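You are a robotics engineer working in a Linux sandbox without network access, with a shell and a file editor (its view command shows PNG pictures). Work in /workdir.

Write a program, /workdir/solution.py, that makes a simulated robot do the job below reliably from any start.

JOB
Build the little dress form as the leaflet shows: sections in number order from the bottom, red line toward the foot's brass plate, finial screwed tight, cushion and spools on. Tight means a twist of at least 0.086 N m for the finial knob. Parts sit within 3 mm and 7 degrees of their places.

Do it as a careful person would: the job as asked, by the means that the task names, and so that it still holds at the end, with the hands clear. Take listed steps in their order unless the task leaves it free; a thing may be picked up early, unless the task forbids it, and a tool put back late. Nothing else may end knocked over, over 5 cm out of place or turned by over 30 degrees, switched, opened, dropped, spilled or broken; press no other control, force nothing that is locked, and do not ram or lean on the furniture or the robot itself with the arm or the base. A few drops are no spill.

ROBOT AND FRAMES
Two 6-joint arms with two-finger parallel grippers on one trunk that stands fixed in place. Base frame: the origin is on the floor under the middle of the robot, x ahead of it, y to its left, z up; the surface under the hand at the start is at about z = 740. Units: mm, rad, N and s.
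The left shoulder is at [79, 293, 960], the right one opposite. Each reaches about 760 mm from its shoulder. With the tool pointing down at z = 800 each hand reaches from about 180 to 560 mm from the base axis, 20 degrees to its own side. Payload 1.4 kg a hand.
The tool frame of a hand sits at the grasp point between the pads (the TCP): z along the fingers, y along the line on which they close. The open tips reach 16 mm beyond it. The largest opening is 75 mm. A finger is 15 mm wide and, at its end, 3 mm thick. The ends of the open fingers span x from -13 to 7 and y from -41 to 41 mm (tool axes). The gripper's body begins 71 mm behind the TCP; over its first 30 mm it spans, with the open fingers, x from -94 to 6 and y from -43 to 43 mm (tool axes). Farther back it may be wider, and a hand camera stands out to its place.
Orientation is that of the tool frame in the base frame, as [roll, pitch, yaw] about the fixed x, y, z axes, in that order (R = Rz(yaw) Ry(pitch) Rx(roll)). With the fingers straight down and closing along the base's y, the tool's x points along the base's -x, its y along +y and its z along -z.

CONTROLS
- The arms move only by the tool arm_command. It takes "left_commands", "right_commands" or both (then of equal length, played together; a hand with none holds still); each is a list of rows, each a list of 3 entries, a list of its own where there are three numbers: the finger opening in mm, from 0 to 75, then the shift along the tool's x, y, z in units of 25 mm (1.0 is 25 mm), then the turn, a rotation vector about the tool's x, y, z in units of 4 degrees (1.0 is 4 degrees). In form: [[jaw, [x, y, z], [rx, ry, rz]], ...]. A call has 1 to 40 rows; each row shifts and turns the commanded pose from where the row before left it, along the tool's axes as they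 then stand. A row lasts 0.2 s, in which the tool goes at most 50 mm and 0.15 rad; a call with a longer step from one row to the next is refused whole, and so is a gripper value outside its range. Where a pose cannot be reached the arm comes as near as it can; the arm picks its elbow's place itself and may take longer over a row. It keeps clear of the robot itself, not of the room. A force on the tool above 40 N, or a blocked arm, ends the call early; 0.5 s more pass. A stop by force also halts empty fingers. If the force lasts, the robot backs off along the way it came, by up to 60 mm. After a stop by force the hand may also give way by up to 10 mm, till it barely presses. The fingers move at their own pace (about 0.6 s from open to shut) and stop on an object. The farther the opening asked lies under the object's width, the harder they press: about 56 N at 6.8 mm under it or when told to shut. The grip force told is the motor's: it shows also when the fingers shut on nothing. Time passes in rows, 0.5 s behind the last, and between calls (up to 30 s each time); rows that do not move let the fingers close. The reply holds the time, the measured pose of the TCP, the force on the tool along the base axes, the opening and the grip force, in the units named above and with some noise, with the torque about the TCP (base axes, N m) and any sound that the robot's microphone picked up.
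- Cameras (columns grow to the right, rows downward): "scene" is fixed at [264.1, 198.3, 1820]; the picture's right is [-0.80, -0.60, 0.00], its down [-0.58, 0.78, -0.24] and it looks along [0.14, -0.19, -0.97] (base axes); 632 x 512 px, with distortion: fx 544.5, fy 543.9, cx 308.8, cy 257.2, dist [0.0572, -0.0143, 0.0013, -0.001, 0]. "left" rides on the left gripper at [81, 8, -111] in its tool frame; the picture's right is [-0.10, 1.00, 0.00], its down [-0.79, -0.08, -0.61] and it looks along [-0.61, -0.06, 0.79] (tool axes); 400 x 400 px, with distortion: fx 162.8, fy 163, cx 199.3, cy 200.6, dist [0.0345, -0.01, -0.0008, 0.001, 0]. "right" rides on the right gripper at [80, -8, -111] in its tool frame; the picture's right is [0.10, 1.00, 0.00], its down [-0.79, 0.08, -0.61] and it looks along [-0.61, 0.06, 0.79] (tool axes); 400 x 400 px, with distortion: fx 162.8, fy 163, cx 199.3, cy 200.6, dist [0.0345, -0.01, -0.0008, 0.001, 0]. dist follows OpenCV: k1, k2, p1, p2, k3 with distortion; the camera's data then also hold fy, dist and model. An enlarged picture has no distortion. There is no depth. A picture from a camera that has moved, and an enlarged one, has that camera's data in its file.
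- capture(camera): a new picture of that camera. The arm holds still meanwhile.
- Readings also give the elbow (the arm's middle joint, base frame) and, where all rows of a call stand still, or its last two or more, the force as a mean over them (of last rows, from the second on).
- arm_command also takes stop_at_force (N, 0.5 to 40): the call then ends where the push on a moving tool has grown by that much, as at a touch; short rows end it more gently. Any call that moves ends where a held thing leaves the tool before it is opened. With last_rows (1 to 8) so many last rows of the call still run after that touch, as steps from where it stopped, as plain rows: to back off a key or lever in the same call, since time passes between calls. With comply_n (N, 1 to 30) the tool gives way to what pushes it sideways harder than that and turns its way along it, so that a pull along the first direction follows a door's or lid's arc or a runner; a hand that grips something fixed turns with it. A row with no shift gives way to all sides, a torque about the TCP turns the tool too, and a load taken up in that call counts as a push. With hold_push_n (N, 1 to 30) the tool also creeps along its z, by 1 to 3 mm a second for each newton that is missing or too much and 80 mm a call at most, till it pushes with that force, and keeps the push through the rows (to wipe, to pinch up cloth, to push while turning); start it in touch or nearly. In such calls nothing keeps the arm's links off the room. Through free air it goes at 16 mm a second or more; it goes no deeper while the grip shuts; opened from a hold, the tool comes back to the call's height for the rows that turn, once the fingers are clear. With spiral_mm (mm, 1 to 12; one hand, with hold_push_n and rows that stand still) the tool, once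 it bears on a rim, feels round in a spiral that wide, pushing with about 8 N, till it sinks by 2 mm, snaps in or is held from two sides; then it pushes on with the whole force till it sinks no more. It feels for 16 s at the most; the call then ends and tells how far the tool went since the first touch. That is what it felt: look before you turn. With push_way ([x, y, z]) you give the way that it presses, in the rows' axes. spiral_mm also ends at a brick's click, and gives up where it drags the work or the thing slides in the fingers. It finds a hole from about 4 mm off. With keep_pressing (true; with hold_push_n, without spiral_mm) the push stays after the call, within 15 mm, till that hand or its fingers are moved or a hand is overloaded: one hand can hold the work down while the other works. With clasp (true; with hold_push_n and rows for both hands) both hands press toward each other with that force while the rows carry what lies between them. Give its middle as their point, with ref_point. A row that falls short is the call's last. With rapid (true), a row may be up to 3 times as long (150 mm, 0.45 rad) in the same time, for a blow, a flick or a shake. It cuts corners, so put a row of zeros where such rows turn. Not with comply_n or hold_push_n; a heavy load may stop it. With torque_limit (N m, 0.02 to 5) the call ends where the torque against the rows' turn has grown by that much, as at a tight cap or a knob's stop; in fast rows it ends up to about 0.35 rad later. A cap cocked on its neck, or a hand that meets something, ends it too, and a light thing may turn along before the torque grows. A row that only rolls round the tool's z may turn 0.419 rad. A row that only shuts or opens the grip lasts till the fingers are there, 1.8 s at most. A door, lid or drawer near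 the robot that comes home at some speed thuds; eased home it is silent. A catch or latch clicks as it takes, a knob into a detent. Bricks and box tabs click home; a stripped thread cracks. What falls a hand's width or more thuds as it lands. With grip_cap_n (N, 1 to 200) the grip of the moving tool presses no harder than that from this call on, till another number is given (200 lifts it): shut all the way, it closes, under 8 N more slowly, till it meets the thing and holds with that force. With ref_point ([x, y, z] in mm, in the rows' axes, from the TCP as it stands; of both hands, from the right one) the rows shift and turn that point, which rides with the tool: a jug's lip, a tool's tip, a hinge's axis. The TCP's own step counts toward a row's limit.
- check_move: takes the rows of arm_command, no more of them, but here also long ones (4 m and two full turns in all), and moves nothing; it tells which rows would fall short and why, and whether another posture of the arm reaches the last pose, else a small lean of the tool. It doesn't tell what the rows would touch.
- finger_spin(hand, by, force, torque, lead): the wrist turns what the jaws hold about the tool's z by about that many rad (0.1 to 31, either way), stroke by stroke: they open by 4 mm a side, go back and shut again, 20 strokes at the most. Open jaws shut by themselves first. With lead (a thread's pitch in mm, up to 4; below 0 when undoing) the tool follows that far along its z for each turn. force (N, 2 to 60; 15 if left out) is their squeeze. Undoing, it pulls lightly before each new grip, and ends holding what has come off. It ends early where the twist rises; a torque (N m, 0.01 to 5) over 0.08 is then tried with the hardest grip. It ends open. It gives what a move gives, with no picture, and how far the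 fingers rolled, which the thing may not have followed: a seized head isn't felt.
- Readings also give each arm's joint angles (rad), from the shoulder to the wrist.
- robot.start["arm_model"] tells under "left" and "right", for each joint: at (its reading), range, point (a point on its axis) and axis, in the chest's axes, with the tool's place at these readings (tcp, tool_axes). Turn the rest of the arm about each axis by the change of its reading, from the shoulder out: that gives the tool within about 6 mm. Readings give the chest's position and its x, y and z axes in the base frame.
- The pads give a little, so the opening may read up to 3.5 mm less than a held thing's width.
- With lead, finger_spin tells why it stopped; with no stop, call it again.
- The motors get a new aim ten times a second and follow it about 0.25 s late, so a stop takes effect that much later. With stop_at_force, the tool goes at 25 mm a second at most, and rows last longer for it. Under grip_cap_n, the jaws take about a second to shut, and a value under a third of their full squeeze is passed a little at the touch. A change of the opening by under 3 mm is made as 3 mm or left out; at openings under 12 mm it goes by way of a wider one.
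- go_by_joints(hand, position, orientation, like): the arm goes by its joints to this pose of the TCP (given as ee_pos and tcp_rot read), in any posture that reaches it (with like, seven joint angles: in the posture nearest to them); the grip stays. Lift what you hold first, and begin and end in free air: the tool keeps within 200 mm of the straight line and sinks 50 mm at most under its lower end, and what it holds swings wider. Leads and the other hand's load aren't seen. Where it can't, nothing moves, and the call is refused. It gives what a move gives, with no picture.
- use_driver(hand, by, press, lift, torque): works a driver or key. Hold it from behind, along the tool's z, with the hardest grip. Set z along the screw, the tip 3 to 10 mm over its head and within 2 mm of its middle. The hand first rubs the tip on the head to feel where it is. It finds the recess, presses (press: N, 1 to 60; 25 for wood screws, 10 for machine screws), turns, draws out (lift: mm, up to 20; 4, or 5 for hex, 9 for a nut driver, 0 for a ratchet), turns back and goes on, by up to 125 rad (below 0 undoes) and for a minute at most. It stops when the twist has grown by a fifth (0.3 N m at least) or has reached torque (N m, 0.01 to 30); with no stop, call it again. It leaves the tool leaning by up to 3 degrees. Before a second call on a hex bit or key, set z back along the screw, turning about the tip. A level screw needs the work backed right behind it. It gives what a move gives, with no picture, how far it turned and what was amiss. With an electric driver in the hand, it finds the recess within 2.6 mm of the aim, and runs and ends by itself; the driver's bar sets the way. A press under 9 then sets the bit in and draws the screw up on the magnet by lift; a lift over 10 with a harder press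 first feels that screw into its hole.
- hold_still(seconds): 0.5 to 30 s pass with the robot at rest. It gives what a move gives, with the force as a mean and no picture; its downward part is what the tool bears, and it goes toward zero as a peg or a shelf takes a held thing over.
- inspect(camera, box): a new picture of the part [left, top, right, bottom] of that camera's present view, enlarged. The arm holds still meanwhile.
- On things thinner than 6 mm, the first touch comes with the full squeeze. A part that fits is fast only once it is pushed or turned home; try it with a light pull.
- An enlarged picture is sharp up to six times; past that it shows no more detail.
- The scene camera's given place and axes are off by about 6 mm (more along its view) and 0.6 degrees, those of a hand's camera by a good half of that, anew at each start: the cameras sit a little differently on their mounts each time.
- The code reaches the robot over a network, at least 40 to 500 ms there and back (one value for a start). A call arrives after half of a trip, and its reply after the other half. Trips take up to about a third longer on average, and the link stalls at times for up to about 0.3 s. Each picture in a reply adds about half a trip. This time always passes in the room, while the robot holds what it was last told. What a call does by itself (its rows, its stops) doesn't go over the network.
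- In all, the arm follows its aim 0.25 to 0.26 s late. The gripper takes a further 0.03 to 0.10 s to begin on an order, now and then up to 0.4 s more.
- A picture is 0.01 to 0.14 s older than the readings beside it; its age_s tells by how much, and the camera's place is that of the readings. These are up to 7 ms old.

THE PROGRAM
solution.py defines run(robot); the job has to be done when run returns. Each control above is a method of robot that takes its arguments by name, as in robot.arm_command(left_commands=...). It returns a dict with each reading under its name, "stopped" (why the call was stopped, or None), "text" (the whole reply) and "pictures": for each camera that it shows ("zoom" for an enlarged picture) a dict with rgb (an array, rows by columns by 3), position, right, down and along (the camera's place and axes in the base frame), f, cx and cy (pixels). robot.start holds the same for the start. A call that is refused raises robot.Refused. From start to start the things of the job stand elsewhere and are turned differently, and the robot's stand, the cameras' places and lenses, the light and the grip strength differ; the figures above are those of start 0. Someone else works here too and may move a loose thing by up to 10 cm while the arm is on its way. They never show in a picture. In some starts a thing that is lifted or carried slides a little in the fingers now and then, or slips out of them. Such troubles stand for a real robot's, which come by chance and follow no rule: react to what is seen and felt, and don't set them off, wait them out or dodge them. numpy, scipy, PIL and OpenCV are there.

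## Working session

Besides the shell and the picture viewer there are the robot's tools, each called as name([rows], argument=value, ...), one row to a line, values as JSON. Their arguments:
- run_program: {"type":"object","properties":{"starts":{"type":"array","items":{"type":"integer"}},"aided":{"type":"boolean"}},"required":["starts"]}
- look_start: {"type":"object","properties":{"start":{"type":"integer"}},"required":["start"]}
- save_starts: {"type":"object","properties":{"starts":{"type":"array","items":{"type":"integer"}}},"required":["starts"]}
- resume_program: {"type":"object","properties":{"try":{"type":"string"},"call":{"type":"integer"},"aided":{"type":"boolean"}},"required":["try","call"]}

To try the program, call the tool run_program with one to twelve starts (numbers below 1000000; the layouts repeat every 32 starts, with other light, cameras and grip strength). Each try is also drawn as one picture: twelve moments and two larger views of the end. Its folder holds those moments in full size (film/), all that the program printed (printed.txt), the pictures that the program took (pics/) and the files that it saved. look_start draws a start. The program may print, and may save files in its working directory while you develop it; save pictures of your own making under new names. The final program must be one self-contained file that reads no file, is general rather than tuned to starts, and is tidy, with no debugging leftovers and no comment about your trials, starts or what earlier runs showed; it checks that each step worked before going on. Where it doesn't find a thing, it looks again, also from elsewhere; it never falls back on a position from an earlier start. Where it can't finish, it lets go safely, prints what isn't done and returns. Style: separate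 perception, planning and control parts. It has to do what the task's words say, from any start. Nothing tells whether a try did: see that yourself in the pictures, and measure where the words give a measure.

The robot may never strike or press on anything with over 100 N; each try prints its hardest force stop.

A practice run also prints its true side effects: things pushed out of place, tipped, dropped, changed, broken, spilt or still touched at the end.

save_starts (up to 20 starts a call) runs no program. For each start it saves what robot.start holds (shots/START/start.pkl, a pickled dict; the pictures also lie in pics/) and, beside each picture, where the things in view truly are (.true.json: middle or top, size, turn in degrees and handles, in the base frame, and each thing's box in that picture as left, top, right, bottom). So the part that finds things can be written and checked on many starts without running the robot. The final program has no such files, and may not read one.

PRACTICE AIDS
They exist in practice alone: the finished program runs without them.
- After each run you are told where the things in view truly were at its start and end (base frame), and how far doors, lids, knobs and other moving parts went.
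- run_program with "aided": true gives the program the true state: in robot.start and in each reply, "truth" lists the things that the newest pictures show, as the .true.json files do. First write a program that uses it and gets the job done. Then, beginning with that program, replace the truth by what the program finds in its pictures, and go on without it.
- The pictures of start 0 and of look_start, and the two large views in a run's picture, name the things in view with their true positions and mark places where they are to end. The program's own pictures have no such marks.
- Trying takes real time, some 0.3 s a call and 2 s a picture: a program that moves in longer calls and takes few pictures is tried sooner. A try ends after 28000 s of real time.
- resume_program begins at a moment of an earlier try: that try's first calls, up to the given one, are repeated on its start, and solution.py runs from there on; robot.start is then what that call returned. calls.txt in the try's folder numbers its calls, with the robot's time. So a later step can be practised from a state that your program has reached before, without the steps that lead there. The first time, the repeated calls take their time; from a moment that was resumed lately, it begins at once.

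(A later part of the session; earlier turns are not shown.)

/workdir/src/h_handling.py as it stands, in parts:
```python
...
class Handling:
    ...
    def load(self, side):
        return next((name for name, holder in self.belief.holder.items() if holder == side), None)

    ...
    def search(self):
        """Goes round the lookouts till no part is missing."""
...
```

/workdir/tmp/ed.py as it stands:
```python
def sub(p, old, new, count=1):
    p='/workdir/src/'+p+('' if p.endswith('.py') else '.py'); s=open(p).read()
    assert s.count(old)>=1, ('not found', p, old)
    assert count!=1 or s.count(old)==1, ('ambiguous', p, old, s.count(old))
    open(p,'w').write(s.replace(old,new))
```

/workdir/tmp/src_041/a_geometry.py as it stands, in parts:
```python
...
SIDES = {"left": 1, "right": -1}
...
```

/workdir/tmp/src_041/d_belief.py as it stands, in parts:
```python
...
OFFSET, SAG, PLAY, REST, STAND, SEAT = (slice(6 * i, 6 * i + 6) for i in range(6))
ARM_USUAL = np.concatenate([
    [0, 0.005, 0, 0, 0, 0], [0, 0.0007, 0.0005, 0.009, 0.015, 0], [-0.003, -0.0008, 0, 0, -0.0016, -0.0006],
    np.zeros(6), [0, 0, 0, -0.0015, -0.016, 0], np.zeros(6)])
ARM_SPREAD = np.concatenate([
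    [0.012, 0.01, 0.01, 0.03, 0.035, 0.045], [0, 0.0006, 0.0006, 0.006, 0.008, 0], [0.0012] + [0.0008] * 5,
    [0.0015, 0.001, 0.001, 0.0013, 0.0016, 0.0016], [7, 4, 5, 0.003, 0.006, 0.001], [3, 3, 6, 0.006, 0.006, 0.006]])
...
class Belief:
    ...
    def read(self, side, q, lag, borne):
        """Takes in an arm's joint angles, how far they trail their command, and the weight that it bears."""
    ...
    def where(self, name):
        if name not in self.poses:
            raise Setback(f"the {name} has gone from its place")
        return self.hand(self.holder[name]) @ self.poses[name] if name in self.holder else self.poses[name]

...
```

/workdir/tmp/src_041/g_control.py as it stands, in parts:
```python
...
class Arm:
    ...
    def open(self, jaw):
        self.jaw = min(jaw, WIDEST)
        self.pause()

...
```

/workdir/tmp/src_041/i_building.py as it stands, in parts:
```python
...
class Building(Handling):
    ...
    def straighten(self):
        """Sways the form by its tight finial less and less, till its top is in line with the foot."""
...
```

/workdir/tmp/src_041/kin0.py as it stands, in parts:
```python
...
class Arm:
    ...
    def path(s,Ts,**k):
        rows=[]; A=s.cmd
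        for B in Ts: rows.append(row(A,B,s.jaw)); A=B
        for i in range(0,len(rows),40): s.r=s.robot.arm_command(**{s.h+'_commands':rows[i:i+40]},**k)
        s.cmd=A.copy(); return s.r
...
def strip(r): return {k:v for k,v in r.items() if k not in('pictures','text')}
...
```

```bash
cd /workdir && python3 - <<'EOF'
import pickle,glob,sys
sys.path.insert(0,'src')
import numpy as np
from z_dev import *
for s in range(16,28):
    f=sorted(glob.glob('runs/041_start%d/ck_*'%s))[-1]; st=pickle.load(open(f,'rb'))
    print(s,st['belief']['poses']['foot'][:3,3],st['planner']['site'][:3,3],st['belief']['arm']['left'][STAND][:3],st['belief']['arm']['right'][STAND][:3], 'setbacks',sum('SETBACK' in l for l in open('runs/041_start%d/log.txt'%s)), [l.split()[-1][:5] for l in open('runs/041_start%d/log.txt'%s) if 'cpu' in l])
EOF
grep -h "LOADED" runs/041_*/log.txt | grep True | cut -c1-100
```

```text
16 [347.   -4.1 740.5] [347.   -4.1 740.5] [24.6  2.5 -4.1] [-17.   -0.5   1.7] setbacks 0 ['83.76']
17 [345.3  -1.1 740.5] [345.3  -1.1 740.5] [ 7.1  0.2 -0.3] [-15.5  -1.2   2.9] setbacks 2 ['94.80']
18 [349.2   2.  740.4] [349.2   2.  740.4] [0.6 1.4 2.8] [13.  -0.5  0.6] setbacks 1 ['84.55']
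19 [346.9   5.  740.4] [346.9   5.  740.4] [ 0.1  3.  -1.7] [-1.5 -0.6 -2.7] setbacks 0 ['95.68']
20 [345.   -1.7 740.4] [345.   -1.7 740.4] [ 5.3  2.2 -1. ] [-9.6 -1.5  1.8] setbacks 0 ['73.71']
21 [360.7   2.  740.5] [360.7   2.  740.5] [ 0.5  1.9 -1. ] [-7.8 -6.8 -2.7] setbacks 1 ['109.4']
22 [345.7   2.5 740.7] [345.7   2.5 740.7] [-1.1  0.2  0.8] [-2.9 -3.9  0. ] setbacks 0 ['76.21']
23 [346.8 -53.  740.8] [346.8 -53.  740.8] [-4.6  1.  -1.7] [ 7.5 -0.4 -2.1] setbacks 15 ['154.2']
24 [347.4   2.2 740.4] [347.4   2.2 740.4] [-8.2  1.3  1.9] [ 7.1 -0.1  0.2] setbacks 0 ['79.71']
25 [343.1   2.  740.1] [343.1   2.  740.1] [ 6.4  1.4 -1.2] [-7.3  0.1 -0.3] setbacks 0 ['93.63']
26 [363.9   3.  740.4] [363.9   3.  740.4] [-3.9 -0.4 -2.3] [11.2  1.5 -4.9] setbacks 1 ['89.66']
27 [342.8  -2.6 740.3] [342.8  -2.6 740.3] [3.1 1.  2.3] [-2.8 -1.7  1.9] setbacks 1 ['92.62']
[c1004 p391 t1784] LOADED 32.72 0.21 0.04 True 
[c939 p345 t2102] LOADED 28.65 0.21 0.04 True 
[c908 p351 t1760] LOADED 30.33 0.23 0.04 True 
[c1020 p378 t1948] LOADED 28.91 0.22 0.04 True 
[c889 p339 t1703] LOADED 31.52 0.19 0.04 True 
[c1096 p409 t2358] LOADED 32.12 0.20 0.04 True 
[c902 p345 t1576] LOADED 28.98 0.19 0.03 True 
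[c977 p372 t1648] LOADED 31.18 0.19 0.04 True 
[c997 p384 t1704] LOADED 31.18 0.19 0.04 True 
[c971 p365 t1653] LOADED 29.50 0.20 0.03 True 
[c831 p326 t1727] LOADED 29.79 0.17 0.04 True 
```

```bash
cd /workdir && python3 tmp/ctx.py 041/16 "fingers right" 0 40 0 | grep -v "spot\|identify" | cut -c1-120 | head -24; grep -c GONE runs/041_*/log.txt runs/039_*/log.txt | tr '\n' ' '; python3 - <<'EOF'
import pickle,glob,sys
sys.path.insert(0,'src')
import numpy as np
from z_dev import *
np.set_printoptions(precision=1,suppress=True,linewidth=200)
A=[]
for d in glob.glob('runs/041_*')+glob.glob('runs/039_*')+glob.glob('runs/029_*')+glob.glob('runs/027_*'):
    fs=sorted(glob.glob(d+'/ck_*'))
    if not fs: continue
    try: st=pickle.load(open(fs[-1],'rb'))
    except Exception as e: continue
    A+=[st['belief']['arm'][s] for s in SIDES]
A=np.array(A); print(len(A))
for n,sl in zip('OFFSET SAG PLAY REST STAND SEAT'.split(),(OFFSET,SAG,PLAY,REST,STAND,SEAT)):
    print(n,'mean/sd',((A.mean(0)-ARM_USUAL)/(ARM_SPREAD+1e-9))[sl],'sd/sd',(A.std(0)/(ARM_SPREAD+1e-9))[sl])
EOF
```

```text
[c111 p77 t99] fingers right q=0.98 n=118 px=0.26 chi=5
[c112 p78 t99] measure foot q=0.79 n=91 px=2.60 True 34.36 chi=9
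[c112 p78 t99] measure shoulder q=0.61 n=26 px=3.00 True 4.66 chi=3
[c112 p78 t99] measure section 2 q=0.87 n=57 px=2.25 True 4.50 chi=4
[c112 p78 t99] measure hem board q=0.96 n=53 px=2.45 True 3.85 chi=2
[c112 p78 t99] measure section 7 q=0.82 n=37 px=2.96 True 2.70 chi=2
[c112 p78 t99] measure section 3 q=0.83 n=66 px=1.96 True 2.35 chi=3
[c112 p78 t99] measure section 6 q=0.78 n=35 px=3.28 True 1.91 chi=2
[c112 p78 t99] measure section 4 q=0.71 n=25 px=3.55 True 1.49 chi=2
[c112 p78 t99] measure section 5 q=0.75 n=43 px=1.73 True 2.16 chi=1
[c112 p78 t99] measure cushion q=0.44 n=11 px=3.43 False 1.30 chi=1
[c112 p78 t99] measure blue spool q=0.77 n=21 px=3.12 True 1.66 chi=1
[c112 p78 t99] measure finial q=0.92 n=15 px=2.77 True 1.33 chi=1
[c121 p85 t107] fingers right q=1.00 n=121 px=0.26 chi=1
[c122 p86 t107] measure foot q=0.77 n=58 px=3.26 True 4.10 chi=2
[c122 p86 t107] measure shoulder q=0.73 n=21 px=3.81 True 1.90 chi=1
[c122 p86 t107] measure section 1 q=0.80 n=62 px=1.92 True 1.99 chi=1
[c122 p86 t107] measure section 2 q=0.83 n=46 px=2.57 True 1.28 chi=1
[c122 p86 t107] measure hem board q=0.92 n=52 px=2.44 True 1.21 chi=1
[c122 p86 t107] measure section 3 q=0.81 n=64 px=1.93 True 1.23 chi=2
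[c122 p86 t107] measure section 6 q=0.71 n=20 px=4.53 True 1.63 chi=1
[c122 p86 t107] measure pole q=0.73 n=29 px=3.01 True 1.31 chi=2
[c122 p86 t107] measure section 5 q=0.79 n=81 px=1.46 True 1.18 chi=1
[c122 p86 t107] measure blue spool q=0.76 n=22 px=2.92 True 1.32 chi=0
runs/041_start16/log.txt:0 runs/041_start17/log.txt:0 runs/041_start18/log.txt:0 runs/041_start19/log.txt:0 runs/041_start20/log.txt:0 runs/041_start21/log.txt:0 runs/041_start22/log.txt:0 runs/041_start23/log.txt:0 runs/041_start24/log.txt:0 runs/041_start25/log.txt:0 runs/041_start26/log.txt:0 runs/041_start27/log.txt:0 runs/039_start128/log.txt:0 runs/039_start129/log.txt:1 runs/039_start131/log.txt:0 runs/039_start132/log.txt:0 runs/039_start134/log.txt:1 runs/039_start135/log.txt:0 runs/039_start136/log.txt:0 runs/039_start137/log.txt:0 runs/039_start138/log.txt:1 runs/039_start139/log.txt:0 runs/039_start141/log.txt:0 runs/039_start143/log.txt:1 96
OFFSET mean/sd [-0.2  0.1  0.1  0.  -0.1 -0.2] sd/sd [0.7 0.6 0.5 1.5 0.7 0.9]
SAG mean/sd [ 0.  -0.1 -0.3 -0.2 -0.5  0. ] sd/sd [0.  0.3 0.3 0.2 0.5 0. ]
PLAY mean/sd [ 0.5  0.1 -0.2 -0.2  0.5 -0.1] sd/sd [0.3 0.3 0.2 0.3 0.4 0.3]
REST mean/sd [ 0.  -0.1 -0.   0.  -0.  -0. ] sd/sd [0.1 0.1 0.1 0.1 0.1 0.1]
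STAND mean/sd [ 0.1  0.1 -0.   0.3 -0.2 -0. ] sd/sd [1.1 0.5 0.4 0.6 0.8 0.1]
SEAT mean/sd [-0.  -0.2  0.1 -0.1  0.2 -0. ] sd/sd [0.7 0.7 0.6 0.6 0.6 0.6]
```

```bash
cd /workdir/tmp && python3 - <<'EOF'
from ed import sub
sub('d_belief','[0.012, 0.01, 0.01, 0.03, 0.035, 0.045]','[0.012, 0.01, 0.01, 0.045, 0.035, 0.045]')
sub('d_belief','[7, 4, 5, 0.003, 0.006, 0.001]','[11, 4, 5, 0.003, 0.006, 0.001]')
EOF
cd .. ; ls runs/041_start25 | grep -v ck_; for s in 25 20 16; do grep "\] review" runs/041_start$s/log.txt | sed 's/.*review//' | tr -s ' ' | tail -16; echo; done
```

```text
calls.txt
film
film.png
log.pkl
log.txt
log_marks.pkl
pics
printed.txt
solution.py
 foot [0. 0. 0. 0. 0. 0.] 
 blue spool [ 0.4 0.2 0.6 0.6 0. 133.9] 
 cushion [-1. 0.2 -0.3 0.5 1.2 44.9] 
 yellow spool [ 0.1 -0.2 -0.3 0.4 0. 104.2] 
 pole [ 0.1 0.2 0.5 0.5 -0.3 178.8] 
 hem board [ 0.4 0.1 0.1 0. -0. 0.1] 
 section 1 [ 0.2 0.3 0.1 -0. 0.2 -0.3] 
 section 2 [ 1.1 -0.6 -0. 0. 0. -0.3] 
 section 3 [ 0.6 -0.1 0. 0. 0.1 0.2] 
 section 4 [ 0.2 0.1 0.1 -0. 0.1 -0.3] 
 section 5 [ 0.5 -0.4 0. -0. 0.1 -1.8] 
 section 7 [ 0.1 -0.5 -0.1 0.1 0.2 -0.8] 
 shoulder [-0.6 -0.3 -0.6 0.3 0.2 -0.5] 
 neck [ 0.9 -1.8 -0.4 0.4 0.3 103.2] 
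 finial [ -0.7 -0.2 -1. -0.2 0.4 135.4] 

 foot [0. 0. 0. 0. 0. 0.] 
 blue spool [ 0.7 0.6 -0.5 -0.1 -0.5 74.9] 
 cushion [ 0.3 0.3 -0.3 -0.1 -0.5 14.9] 
 yellow spool [ -0.1 -0. 0.2 -0.4 -0.1 149.5] 
 pole [ 0.1 0.3 0.1 0.3 -0.4 0.1] 
 hem board [-0.7 -0.1 0. -0.1 0. 2.7] 
 section 1 [-0.4 -0. -0. 0.2 -0.4 2.3] 
 section 2 [-1. -0.8 -0.1 -0. -0.2 2.1] 
 section 3 [-1.1 -0.6 -0. 0.1 -0.1 2.3] 
 section 4 [-1.1 -0.7 -0.1 0.1 -0.1 2. ] 
 section 5 [-0.8 -0.6 0. -0.1 -0.2 2.7] 
 section 6 [-1.2 -1. -0.2 0.1 -0.3 4.3] 
 section 7 [-0.7 -0.4 -0.3 0.1 -0.2 0.2] 
 shoulder [-0.6 -0.1 -0.9 0.1 -0.4 -0.4] 
 neck [ -1.2 -0.2 -1.2 -0.5 -0. 118.7] 
 finial [-0.7 0.2 -1.1 0.3 -0.7 32.1] 

 foot [0. 0. 0. 0. 0. 0.] 
 blue spool [ 0.4 0.8 0.1 0.1 -0.1 149. ] 
 cushion [-0. 0. -0.2 0.7 1.4 30.9] 
 yellow spool [ 0.1 0.6 -0.2 -0. -0.1 164.1] 
 pole [-0. 0.4 0.5 0.1 0.4 -0.1] 
 hem board [ 0.2 0.5 0.1 -0.3 0.1 0.1] 
 section 1 [ 0.1 0.8 0.2 -0.1 0.2 0.4] 
 section 2 [ 1.2 -0.1 0. -0.2 0.3 -0.1] 
 section 3 [ 0.8 0.7 0.2 -0.2 0.2 0.3] 
 section 4 [ 0.9 0.7 0.1 -0.2 0.2 0.1] 
 section 5 [ 0.4 1.2 0.2 -0.2 0.3 -0.1] 
 section 6 [ 1. 1.1 0.1 -0.3 0.2 -2.1] 
 section 7 [ 1. 1.7 -0. -0.2 0.2 -0.9] 
 shoulder [ 1.3 1.5 -0.3 0.2 -0.2 -0.4] 
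 neck [ -0. -2.4 -0.4 0.6 0.5 177.3] 
 finial [ 1.2 1.9 -0.8 -0.5 -0.5 106.4] 
```

```bash
cd /workdir && cat > tmp/t60.py <<'EOF'
import glob,re,sys,numpy as np,ast
np.set_printoptions(precision=1,suppress=True,linewidth=200)
R=[]
for d in sorted(sum((glob.glob('/workdir/runs/%s_*'%r) for r in sys.argv[1:]),[])):
    L=open(d+'/log.txt').read().splitlines(); ph=None; rows=[]; tw=0
    for l in L:
        if '=====' in l: ph=l.split()[4]
        m=re.search(r'\] twist (\S+)',l)
        if m: tw=float(m[1])
        if 'TRUTH' in l:
            c=np.array(ast.literal_eval(l[l.index('[['):].strip()))
            if len(c)==3: rows.append((ph,tw,(c[2]-c[0])[:2]))
    if not any(p=='finish' for p,_,_ in rows): continue
    f=[r for r in rows if r[0]=='fasten']; g=[r for r in rows if r[0]=='finish']
    ld=[r[2] for r in f if r[1]>22]; run=[r[2] for r in f if 12<r[1]<18]
    print(d[-12:],'first',f[0][2],'run',np.mean(run,0),np.std(run,0),'loaded',np.mean(ld,0),'after',f[-1][2],'| fin',' '.join('%d,%d'%tuple(r[2]) for r in g))
    R.append([f[0][2],np.mean(run,0),np.mean(ld,0),f[-1][2],g[-1][2]])
R=np.array(R); print('mean',R.mean(0).tolist()); print('rms',np.sqrt((R**2).sum(2).mean(0)))
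EOF
python3 tmp/t60.py 029 039 | cut -c1-200
```

```text
/029_start44 first [-1  1] run [-0.2 -0.3] [0.6 0.7] loaded [-0.4  0.4] after [0 0] | fin 0,0 0,0 0,0 2,1 2,1 0,0 3,1 -1,0 3,1 0,0 2,1
/029_start45 first [-1  1] run [-0.2 -0.4] [0.8 0.6] loaded [-0.2  0. ] after [0 1] | fin 0,1 0,1 0,1 0,1 -1,1 0,2 1,0 0,2 1,-1 0,2 1,-1 1,0
/029_start46 first [0 0] run [-0.2  0.5] [0.8 0.7] loaded [1.  1.2] after [0 1] | fin 0,1 0,1 0,1 1,3 2,2 -1,0 2,1 0,0 2,1 -1,0 2,2
/029_start65 first [0 0] run [0.3 0.4] [0.6 0.5] loaded [-0.6  0.2] after [0 1] | fin 0,1 0,1 0,1 0,1 0,1 0,0 -1,2 0,0 0,2 1,1 1,1
/029_start66 first [-1 -1] run [ 0.1 -0.3] [0.6 0.7] loaded [0.8 0.2] after [0 1] | fin 0,1 0,1 0,1 1,1 0,-1 0,-1 1,-1 0,-2 2,0 -1,-1 0,-1
/029_start69 first [0 0] run [ 0.2 -0.2] [0.5 0.7] loaded [-0.2  0.4] after [1 0] | fin 1,0 1,0 1,0 0,1 0,1 1,0 0,1 0,-1 0,1 1,-1 1,0
/029_start70 first [-1 -1] run [0.3 0.1] [0.7 0.7] loaded [-0.2  1.4] after [0 1] | fin 0,1 0,1 0,1 -1,2 1,2 2,1 1,3 1,1 2,2 2,2 2,2
/029_start73 first [-1  0] run [-0.2 -0.5] [0.5 0.6] loaded [-0.4  0. ] after [0 1] | fin 0,1 0,1 0,1 -1,2 -1,1 1,-1 -1,1 0,-1 0,1 1,-1 0,-1
/029_start74 first [-1  0] run [-0.1 -0.5] [0.4 0.7] loaded [0.5 0.2] after [0 1] | fin 0,1 0,1 0,0 1,1 0,-2 1,0 -1,-1 1,0 0,-1 0,1
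/029_start75 first [-1 -1] run [-0.1 -0.7] [0.5 0.6] loaded [-0.2  0.2] after [0 1] | fin 0,1 0,1 0,1 0,1 1,0 0,-1 1,0 0,-2 1,-1 -1,-2 -1,0
/029_start79 first [0 0] run [-0.   0.5] [0.5 0.6] loaded [-0.6  1.4] after [0 1] | fin 0,1 0,1 0,1 0,1 0,1 0,0 0,2 1,0 0,1 1,-1 0,-2
039_start128 first [-1 -2] run [-0.1 -1.5] [1.1 0.9] loaded [-0.2  0. ] after [0 0] | fin 0,0 0,0 0,0 -1,1 1,1 1,-2 0,1 2,-2 0,1 1,-2 1,-2
039_start129 first [-1 -1] run [-0.  -0.3] [0.6 0.6] loaded [-1.2  0.4] after [0 0] | fin 0,0 0,0 0,0 0,0 0,0 -1,1 0,-1 0,1 1,-1 -1,0 0,0 0,0
039_start131 first [ 0 -1] run [-0.2 -1.3] [0.8 0.8] loaded [-1.2 -1.5] after [-1 -1] | fin -1,-1 -1,-1 -1,-1 0,-1 0,-2 1,-2 -1,0 1,-2 -1,-1 1,-3 0,-3
039_start132 first [-1  0] run [-0.1 -0.5] [0.8 0.8] loaded [-1.2  0. ] after [0 0] | fin 0,0 0,0 0,0 -1,1 0,1 0,0 0,2 1,0 0,2 1,0 -1,1
039_start134 first [-1 -1] run [0.  0.2] [0.4 0.9] loaded [-0.5  0.2] after [0 1] | fin 0,1 0,1 0,1 0,1 -1,2 0,1 1,0 0,2 0,-1 0,1 1,-1 0,0
039_start137 first [ 0 -1] run [-0.4 -0.5] [0.8 0.6] loaded [-1.2  1. ] after [0 0] | fin 0,0 0,0 0,0 0,0 0,0 0,1 0,-1 0,1 0,-1 -1,1 0,-1 0,-1
039_start138 first [-1 -2] run [ 0.1 -0.8] [0.5 0.6] loaded [-0.6 -0.6] after [0 0] | fin 0,0 0,0 0,0 0,0 -1,1 0,0 1,-1 0,0 1,-2 0,0 1,-1 1,-1
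039_start139 first [-1 -2] run [ 0.1 -1. ] [0.5 0.5] loaded [ 0.5 -0.8] after [0 0] | fin 0,0 0,0 0,0 0,0 0,1 1,-1 0,-2 2,-1 0,-2 2,-1 1,-2 0,-1
039_start141 first [-1 -1] run [0.4 0. ] [0.7 0.6] loaded [0.8 1. ] after [0 1] | fin 0,1 0,1 0,1 0,1 -1,1 2,-2 -1,1 0,-2 0,1 1,-1 1,-1
039_start143 first [-1 -2] run [ 0.4 -0.1] [0.7 0.9] loaded [0.4 0.4] after [0 1] | fin 0,1 0,1 0,1 0,1 1,0 0,0 2,-1 0,0 2,-1 0,1 2,-1 1,0
mean [[-0.7142857142857143, -0.6666666666666666], [0.004056147043258994, -0.3398663570011425], [-0.24761904761904757, 0.28174603174603174], [0.0, 0.5238095238095238], [0.5238095238095238, -0.238095238
rms [1.4 0.7 1.  0.8 1.6]
```

```bash
cd /workdir && cat > tmp/t61.py <<'EOF'
import sys,time,re,ast; sys.path.insert(0,'/workdir/tmp')
from replay import *
E=[];F=[]
for d in sorted(glob.glob('/workdir/runs/039_*')):
    ck=sorted(glob.glob(d+'/ck_*finish*'))
    if not ck: continue
    job,r,Z=load('039/'+d.split('start')[1],int(ck[0].split('ck_')[1][:4]),'/workdir/tmp/src_039',10**9,True)
    rows=[]; old=job.form_twist
    def ft(side):
        t=old(side); T={x['name'][:6]:np.array(x['centre']) for x in r.last_truth}
        rows.append((job.belief.where('finial')[:2,3].copy(),job.belief.where('foot')[:2,3].copy(),(T['finial']-T['iron f'])[:2] if 'iron f' in T and 'finial' in T else np.full(2,np.nan))); return t
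    job.form_twist=ft
    try: job.straighten()
    except Done as e: print('DONE',e)
    B=np.array([x[0] for x in rows]); Ft=np.array([x[1] for x in rows]); T=np.array([x[2] for x in rows])
    ref=B[:2].mean(0)
    print(d[-3:],'start-foot',(ref-Ft[0]).round(1),' '.join('%.1f,%.1f|%d,%d'%(*(b-ref),*t) for b,t in zip(B[2:],T[2:])))
    E+=list((B-ref-T)[3:]); F+=list((B-Ft-T)[3:])
print('error vs start',np.mean(E,0),np.std(E,0),' vs foot',np.mean(F,0),np.std(F,0))
EOF
timeout 570 python3 tmp/t61.py | cut -c1-220
```

```text
128 start-foot [-1.1  0.3] -0.2,0.0|0,0 -1.0,0.8|-1,1 0.8,0.1|1,1 1.2,-1.8|1,-2 1.2,0.0|0,1 2.2,-1.9|2,-2 1.3,-0.0|0,1 2.1,-2.3|1,-2 1.7,-1.5|1,-2
129 start-foot [-0.5  0.7] 0.4,-0.1|0,0 0.8,-0.4|0,0 0.8,-0.4|0,0 -0.4,0.5|-1,1 0.2,-0.2|0,-1 0.3,0.7|0,1 1.4,-1.1|1,-1 -0.4,0.5|-1,0 0.5,0.6|0,0 1.2,-0.2|0,0
131 start-foot [-0.5  0.4] 0.9,-0.6|-1,-1 1.0,-0.6|0,-1 0.5,-0.6|0,-2 1.7,-0.6|1,-2 0.4,0.6|-1,0 2.0,0.4|1,-2 0.1,0.2|-1,-1 1.2,-0.7|1,-3 0.4,-0.8|0,-3
132 start-foot [-0.9 -1.1] 0.6,-0.4|0,0 -0.4,0.9|-1,1 0.5,1.5|0,1 0.2,0.6|0,0 1.2,1.5|0,2 1.6,0.5|1,0 1.8,2.1|0,2 2.0,0.9|1,0 0.7,0.9|-1,1
134 start-foot [-0.9  1. ] 0.3,0.3|0,1 0.3,-0.1|0,1 -0.5,0.8|-1,2 0.2,-0.6|0,1 1.2,-1.2|1,0 0.9,0.3|0,2 1.6,-1.6|0,-1 0.7,-0.4|0,1 1.9,-1.9|1,-1 1.1,-1.5|0,0
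137 start-foot [-0.4 -0.1] 0.4,0.2|0,0 0.1,0.1|0,0 0.7,-0.4|0,0 0.7,0.3|0,1 0.7,-0.5|0,-1 1.3,0.1|0,1 1.1,-1.1|0,-1 0.7,0.4|-1,1 1.5,-1.3|0,-1 0.9,-0.9|0,-1
138 start-foot [-0.2  0.5] -0.7,0.2|0,0 -0.6,0.2|0,0 -0.4,-0.3|-1,1 -0.0,-0.3|0,0 0.7,-1.0|1,-1 0.5,-1.3|0,0 0.5,-2.2|1,-2 0.3,-0.6|0,0 1.6,-1.4|1,-1 0.7,-0.5|1,-1
139 start-foot [-0.7  1. ] 0.3,0.0|0,0 -0.2,-0.2|0,0 0.8,1.2|0,1 0.2,-0.8|1,-1 0.3,-1.7|0,-2 1.9,-1.2|2,-1 0.9,-1.7|0,-2 1.9,-0.9|2,-1 1.2,-1.2|1,-2 0.9,-0.7|0,-1
141 start-foot [-0.8  1. ] 0.5,-0.1|0,1 -0.4,0.3|0,1 -0.6,0.1|-1,1 1.3,-1.7|2,-2 0.1,-0.0|-1,1 0.6,-1.8|0,-2 0.5,-0.7|0,1 0.6,-1.5|1,-1 1.1,-1.2|1,-1
143 start-foot [-0.5  0.8] 0.4,-0.7|0,1 0.1,-0.6|0,1 0.5,-1.1|1,0 0.5,-0.4|0,0 1.8,-1.6|2,-1 1.0,-0.5|0,0 2.3,-1.3|2,-1 1.4,0.3|0,1 2.8,-1.3|2,-1 2.1,-0.3|1,0
error vs start [ 0.5 -0.2] [0.6 0.8]  vs foot [-0.3  0.3] [0.5 0.8]
```

```bash
cd /workdir && ls src tmp | head -120 && wc -l src/*.py
```

```text
src:
a_geometry.py
b_shapes.py
c_vision.py
d_belief.py
e_eyes.py
f_planning.py
g_control.py
h_handling.py
i_building.py
j_job.py
kin0.py
models0.py
vis0.py
z_dev.py

tmp:
a.png
a.txt
armfit.py
armfit2.py
b.png
b.txt
build.py
bundle.py
collect1.py
colstats.py
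compl.py
cover.py
cover2.py
cover3.py
cover4.py
ctx.py
d1.py
digits.pkl
drift.py
e1.py
e2.py
e3.py
e30.py
e32.py
e32b.py
e33.py
e33b.py
e34.py
e35.py
e36.py
e37.py
e38.py
e39.py
e40.py
e41.py
e42.py
e43.py
e44.py
e45.py
e46.py
e47.py
e48.py
e54.py
e55.py
e56.py
e57.py
ed.py
f.png
f_before33.py
finger.npy
fingerfit.py
fingerfit2.py
h_job_old.py
init_views.py
lagplot.py
lagplot2.py
lags.pkl
lagstats.py
last.py
layouts.py
lint.py
m0.png
m1.png
m2.png
main_all.py
main_drop.py
main_exp.py
main_fin.py
main_fin2.py
main_ins.py
main_probe.py
main_roll.py
main_sl.py
main_steps.py
main_stress.py
main_survey.py
main_swing.py
main_until.py
map.py
mkck.py
mont.py
o.png
o2.png
orbit.py
ov.py
params.json
params_a.json
plotf.py
rect.py
replay.py
replay_aims.py
resume.txt
resume_135.txt
resume_35.txt
resume_65.txt
sagfit.py
sh.py
showfit.py
showmap.py
showstr.py
src_014
src_021
src_024
   162 src/a_geometry.py
   266 src/b_shapes.py
   269 src/c_vision.py
   167 src/d_belief.py
   345 src/e_eyes.py
   432 src/f_planning.py
   192 src/g_control.py
   269 src/h_handling.py
   253 src/i_building.py
   144 src/j_job.py
    71 src/kin0.py
    64 src/models0.py
   112 src/vis0.py
   124 src/z_dev.py
  2870 total
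```

```bash
cd /workdir && cat src/i_building.py
```

```text
from h_handling import *

# ======================================================================================================
# Skills: fitting parts and tightening the finial
# ======================================================================================================

# How far the top of the form may shift and turn while the finial is turned, and the finial against that top.
SWAYING, ON_STUD = np.array([1.0, 1.0, 0.3, 0.004, 0.004, 0.08]), np.array([0.5, 0.5, 0.6, 0.015, 0.015, 0.01])
# How far a part may lie from under the place where it slipped out.
DROPPED = np.array([3.0, 3.0, 4.0, 0.1, 0.1, 0.06])
# How hard a part is pressed home.
PUSH = 3.0
# How high the finial stands over its seat when its thread begins to take.
THREAD = 6.0
# Turning the finial twists the form: first by the play of its joints, then like a spring of about 0.6 N m a rad.
PLAY_TWIST, TIGHT_TWIST, MOST_TWIST = 0.27, 0.5, 0.57
# What the wrist must feel beyond the free running of the finial, in N m: well over the 0.086 that count as tight.
TIGHT_TORQUE = 0.12
# Swings of the form's top that leave each joint in the middle of its play.
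SWAYS = (0.22, -0.18, 0.14, -0.1, 0.06, -0.03, 0.0)


def support_of(name):
    return "foot" if name in ORDER[1:5] else "shoulder" if name == "finial" else ORDER[ORDER.index(name) - 1]


class Building(Handling):
    """Puts held parts on the form by sight, and works the finial."""

    def seat_of(self, name):
        """The pose in which a part sits on the one under it; of alike ones, that nearest to its present turn."""
        under = support_of(name)
        seat = self.belief.where(under) @ inv(PLACES[under][0]) @ PLACES[name][0]
        step = 1e-3 if name in ROUND else math.pi / 2 if name == "pole" else math.tau
        if under == "pole":
            quarters = round(heading(inv(seat) @ self.belief.where("foot")) / (math.pi / 2))
            seat = seat @ pose(rz(quarters * math.pi / 2))
        return seat @ pose(rz(step * round(heading(inv(seat) @ self.belief.where(name)) / step)))

    def offset(self, name):
        """The twist from a part's seat to where it is."""
        return twist(inv(self.seat_of(name)) @ self.belief.where(name))

    def over_seat(self, name, height, turn=0.0):
        """The tool pose that holds a part at a height over its seat."""
        return self.seat_of(name) @ pose(rz(turn), UP * height) @ inv(self.belief.poses[name])

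    def watch(self, side, name, spread=ON_FORM / 2, both=False, least=0.4):
        """Measures a part and, if it shows, the one under it, which may have moved by a spread."""
        eye, under = self.eyes[side], support_of(name)
        points = [carry(T, SHAPES[name].vertices) for T in (self.belief.where(name), self.seat_of(name))]
        if under != "foot":
            vertices = SHAPES[under].vertices
            points.append(carry(self.belief.where(under), vertices[vertices[:, 2] > SHAPES[under].height - 48]))
        view = eye.zoom(np.vstack(points), 25 if under == "foot" else 8)
        if not any(eye.measure(view, name, least, IN_HAND * scale) for scale in (0.33, 1, 3, 7)):
            raise Setback(f"the {name} doesn't show where it should")
        if not any(eye.measure(view, under, 0.4, spread * scale) for scale in ((1, 3, 8) if both else (1,))) and both:
            raise Setback(f"the {under} doesn't show where it should")

    def align(self, side, name, height):
        """Brings a held part to a height right over its seat."""
        for _ in range(4):
            self.arms[side].ease(self.over_seat(name, height))
            self.watch(side, name)
            note("align", self.offset(name) * [1, 1, 1, 57, 57, 57])
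            if norm(self.offset(name)[:2]) < 1.1:
                break

    def lower(self, side, name, floor):
        """Wiggles a part in at its entry, and on down to a height over its seat."""
        arm, entry = self.arms[side], PLACES[name][1]
        height, stuck = self.offset(name)[2], 0
        while height > floor + 0.8 and stuck < 2:
            aim = floor - 0.5 if height < entry - 5 else max(entry - 2.5, floor - 0.5)
            heights = np.linspace(height, aim, int(abs(height - aim) / 2.2) + 2)[1:]
            arm.wiggle([self.over_seat(name, h) for h in heights], PUSH)
            stuck += self.offset(name)[2] > height - 1.5
            height = self.offset(name)[2]
            note("down", aim, self.offset(name)[:3], "force", arm.force)
        arm.relax()

    def fit(self, move):
        """Puts the held part on the form. The finial is only started on its thread."""
        name, side = move.name, move.side
        arm, belief, entry = self.arms[side], self.belief, PLACES[name][1]
        floor = THREAD * (name == "finial")
        self.hover(side, move.target @ inv(belief.poses[name]), entry + 26, entry + 18, entry + 12)
        self.check_load(side)
        self.watch(side, name, ON_FORM * 2, both=True)
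        for _ in range(3):
            self.align(side, name, entry + 6)
            self.lower(side, name, floor)
            if name == "finial":
                arm.trace([self.over_seat(name, floor - 2, -0.1 * (k + 1)) for k in range(10)])
            self.watch(side, name)
            note("seated", self.offset(name) * [1, 1, 1, 57, 57, 57])
            if self.offset(name)[2] < max(entry - 4, floor + 0.8) and norm(self.offset(name)[3:5]) < 0.07:
                break
            if name == "finial":
                arm.trace([self.over_seat(name, entry + 2, 0.1 * (k + 1)) for k in range(10)])
            arm.glide(self.over_seat(name, entry + 8), 25)
        else:
            raise Setback(f"the {name} won't go on")
        seat = self.seat_of(name) @ shift(0, 0, floor)
        self.let_go(side)
        belief.put_on(name, support_of(name), seat, ON_FORM * 2)
        self.rise(side, 28)
        if not self.seated(side, name):
            raise Setback(f"the {name} doesn't sit right")

    def seated(self, side, name):
        """Whether a part that has been let go plainly shows on its seat."""
        self.watch(side, name, least=0.55)
        offset = self.offset(name) - [0, 0, THREAD * (name == "finial"), 0, 0, 0]
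        note("left", offset * [1, 1, 1, 57, 57, 57])
        return norm(offset[:2]) < 2.5 and abs(offset[2]) < 2.0 and norm(offset[3:]) < 0.1

    def lose(self, name):
        """A part that slips out over its seat may well have dropped onto it, or onto what sticks up there."""
        aside = self.offset(name)[:2] if self.belief.on_foot(name) and support_of(name) in self.built else [99, 99]
        if norm(aside) < max(6, 0.6 * SHAPES[name].radius):
            height = 2 if norm(aside) < 3 else min(PLACES[name][1], 12) - 2
            self.belief.put_on(name, support_of(name), self.seat_of(name) @ shift(*aside, height), DROPPED)
        else:
            self.belief.forget(name)

    def form_twist(self, side):
        """Looks at the top of the form; gives how far it is twisted clockwise against the foot."""
        eye, height = self.eyes[side], np.clip(self.offset("finial")[2], 0, THREAD + 1)
        view = eye.zoom(np.vstack([carry(self.belief.where(name), SHAPES[name].vertices)
                                   for name in ("shoulder", "finial")]), 8)
        if not any(eye.measure(view, "shoulder", 0.4, SWAYING * scale) for scale in (1, [3] * 3 + [1] * 3, 6)):
            raise Setback("the shoulder doesn't show where it should")
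        self.belief.put_on("finial", "shoulder", self.seat_of("finial") @ shift(0, 0, height), ON_STUD)
        if not any(eye.measure(view, "finial", 0.35, ON_STUD * scale) for scale in (0, [2, 2, 5, 1, 1, 0])):
            raise Setback("the finial doesn't show where it should")
        turned = -heading(inv(self.belief.where("foot")) @ self.belief.where("shoulder"))
        note("twist", math.degrees(turned), "height", self.offset("finial")[2], self.arms[side].force, float(self.arms[side].torque[2]))
        return turned

    def round_finial(self, strokes, azimuth):
        """The pose of a hand that is to grip the finial from an azimuth."""
        return pose(rz(azimuth), self.belief.where("finial")[:3, 3]) @ strokes.grasp.hand

    def come_to_finial(self):
        """Brings an open hand round the finial; gives the strokes that it can make there."""
        plans = [self.planner.plan_strokes(side) for side in sorted(SIDES, key=lambda side: side != self.busy)]
        strokes = next((plan for plan in plans if plan), None)
        if strokes is None:
            raise Setback("no hand can turn the finial")
        side, middle = strokes.side, (strokes.first + strokes.last) / 2
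        self.arms[side].jaw = strokes.grasp.opening
        self.hover(side, self.round_finial(strokes, middle), 28, 20, 10)
        self.form_twist(side)
        self.arms[side].glide(self.round_finial(strokes, middle))
        return strokes, middle

    def grip_finial(self, strokes, now, azimuth):
        """Swings the open hand round the finial to an azimuth and grips. Gives its pose against the form's axis."""
        side, arm = strokes.side, self.arms[strokes.side]
        if abs(azimuth - now) > 0.01:
            arm.trace([self.round_finial(strokes, a) for a in np.linspace(now, azimuth, 13)[1:]], 200)
        for _ in range(3):
            self.form_twist(side)
            T = self.round_finial(strokes, azimuth)
            note("knob", arm.miss(T))
            if norm(arm.miss(T) / [2.5, 2.5, 1.5]) < 1:
                break
            arm.ease(T)
        hand = inv(pose(rz(azimuth), self.belief.where("finial")[:3, 3])) @ self.belief.hand(side)
        hand[1, 3] = 0
        arm.shut(FULL_GRIP)
        if abs(arm.gap - strokes.grasp.width + 1) > 3:
            raise Setback("the fingers didn't close on the finial")
        return hand

    def turn_finial(self, side, hand, start, end, share):
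        """Carries the gripped finial round the form's axis between two azimuths; gives the form's twist.

        The top of the form is expected to turn along by a share of that.
        """
        centre = [*self.belief.where("foot")[:2, 3], self.belief.where("finial")[2, 3] - 0.3]
        azimuths = np.linspace(start, end, int(abs(end - start) / 0.1) + 2)[1:]
        self.arms[side].trace([pose(rz(azimuth), centre) @ hand for azimuth in azimuths], torque_limit=0.3)
        self.belief.poses["shoulder"] = self.belief.poses["shoulder"] @ pose(rz(share * (end - start)))
        return self.form_twist(side)

    def stroke(self, strokes, hand, step, running):
        """Turns the gripped finial in steps till the stroke ends or it is tight, then lets the form unwind.

        Gives the hand's azimuth and whether the finial is tight. Adds to the torques felt while it runs free.
        """
        side, azimuth, turned, tight = strokes.side, strokes.first, 0.0, False
        while azimuth > strokes.last + 0.01 and not tight:
            loaded = turned > PLAY_TWIST + 0.04
            start, azimuth = azimuth, max(azimuth - (0.12 if loaded else step), strokes.last)
            turned = self.turn_finial(side, hand, start, azimuth, 0.4 * loaded)
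            torque = self.arms[side].torque[2]
            if turned < PLAY_TWIST + 0.04:
                running.append(torque)
            tight = turned > (TIGHT_TWIST if torque - np.median(running or [0.05]) > TIGHT_TORQUE else MOST_TWIST)
        if turned > PLAY_TWIST + 0.04:
            note("LOADED", math.degrees(turned), float(torque), float(np.median(running or [0.05])), tight)
            start, azimuth = azimuth, min(azimuth + turned - PLAY_TWIST, strokes.first)
            self.turn_finial(side, hand, start, azimuth, 1.0)
        return azimuth, tight

    def tighten(self):
        """Screws the finial down stroke by stroke, with care in the first strokes and near its seat."""
        strokes, azimuth = self.come_to_finial()
        side, heights, running, tight = strokes.side, [], [], False
        while not tight:
            hand = self.grip_finial(strokes, azimuth, strokes.first)
            heights.append(self.offset("finial")[2])
            if len(heights) > 10 and heights[-11] - heights[-1] < 0.5:
                raise Setback("the finial doesn't go down")
            step = 0.2 if heights[-1] < 0.45 else 0.45 if len(heights) < 2 or heights[-1] < 0.9 else math.pi
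            azimuth, tight = self.stroke(strokes, hand, step, running)
            self.arms[side].open(strokes.grasp.opening)
        self.form_twist(side)
        self.rise(side, 28)
        if self.offset("finial")[2] > 1.5:
            raise Setback("the finial jams above its seat")

    def straighten(self):
        """Sways the form by its tight finial less and less, till its top is in line with the foot."""
        strokes, azimuth = self.come_to_finial()
        side, hand = strokes.side, self.grip_finial(strokes, azimuth, azimuth)
        turned = self.form_twist(side)
        for count, wanted in enumerate(SWAYS + (0.0,) * 3):
            if count < len(SWAYS) or abs(turned) > 0.025:
                start, azimuth = azimuth, float(np.clip(azimuth + turned + wanted, strokes.last, strokes.first))
                turned = self.turn_finial(side, hand, start, azimuth, 1.0)
        self.arms[side].open(strokes.grasp.opening)
        self.rise(side, 28)
        return strokes

    def review(self, strokes):
        """Looks over the whole form from a step back; gives each part's twist from its place on the foot."""
        side, belief, eye = strokes.side, self.belief, self.eyes[strokes.side]
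        middle = (strokes.first + strokes.last) / 2
        self.hover(side, shift(*rz(middle) @ [-70, 0, 0]) @ self.round_finial(strokes, middle), 0, -20)
        for name in ORDER[ORDER.index("hem board"):ORDER.index("shoulder")]:
            belief.put_on(name, "foot", belief.where("foot") @ PLACES[name][0], SWAYING)
        offsets = {}
        for names in (ORDER[:5], ORDER[5:]):
            view = eye.zoom(np.vstack([carry(belief.where(name), SHAPES[name].vertices) for name in names]), 8)
            for name in names:
                if eye.measure(view, name, 0.35, ON_FORM):
                    offsets[name] = twist(inv(belief.where("foot") @ PLACES[name][0]) @ belief.where(name))
                    note("review", name, offsets[name] * [1, 1, 1, 57, 57, 57])
        return offsets
```

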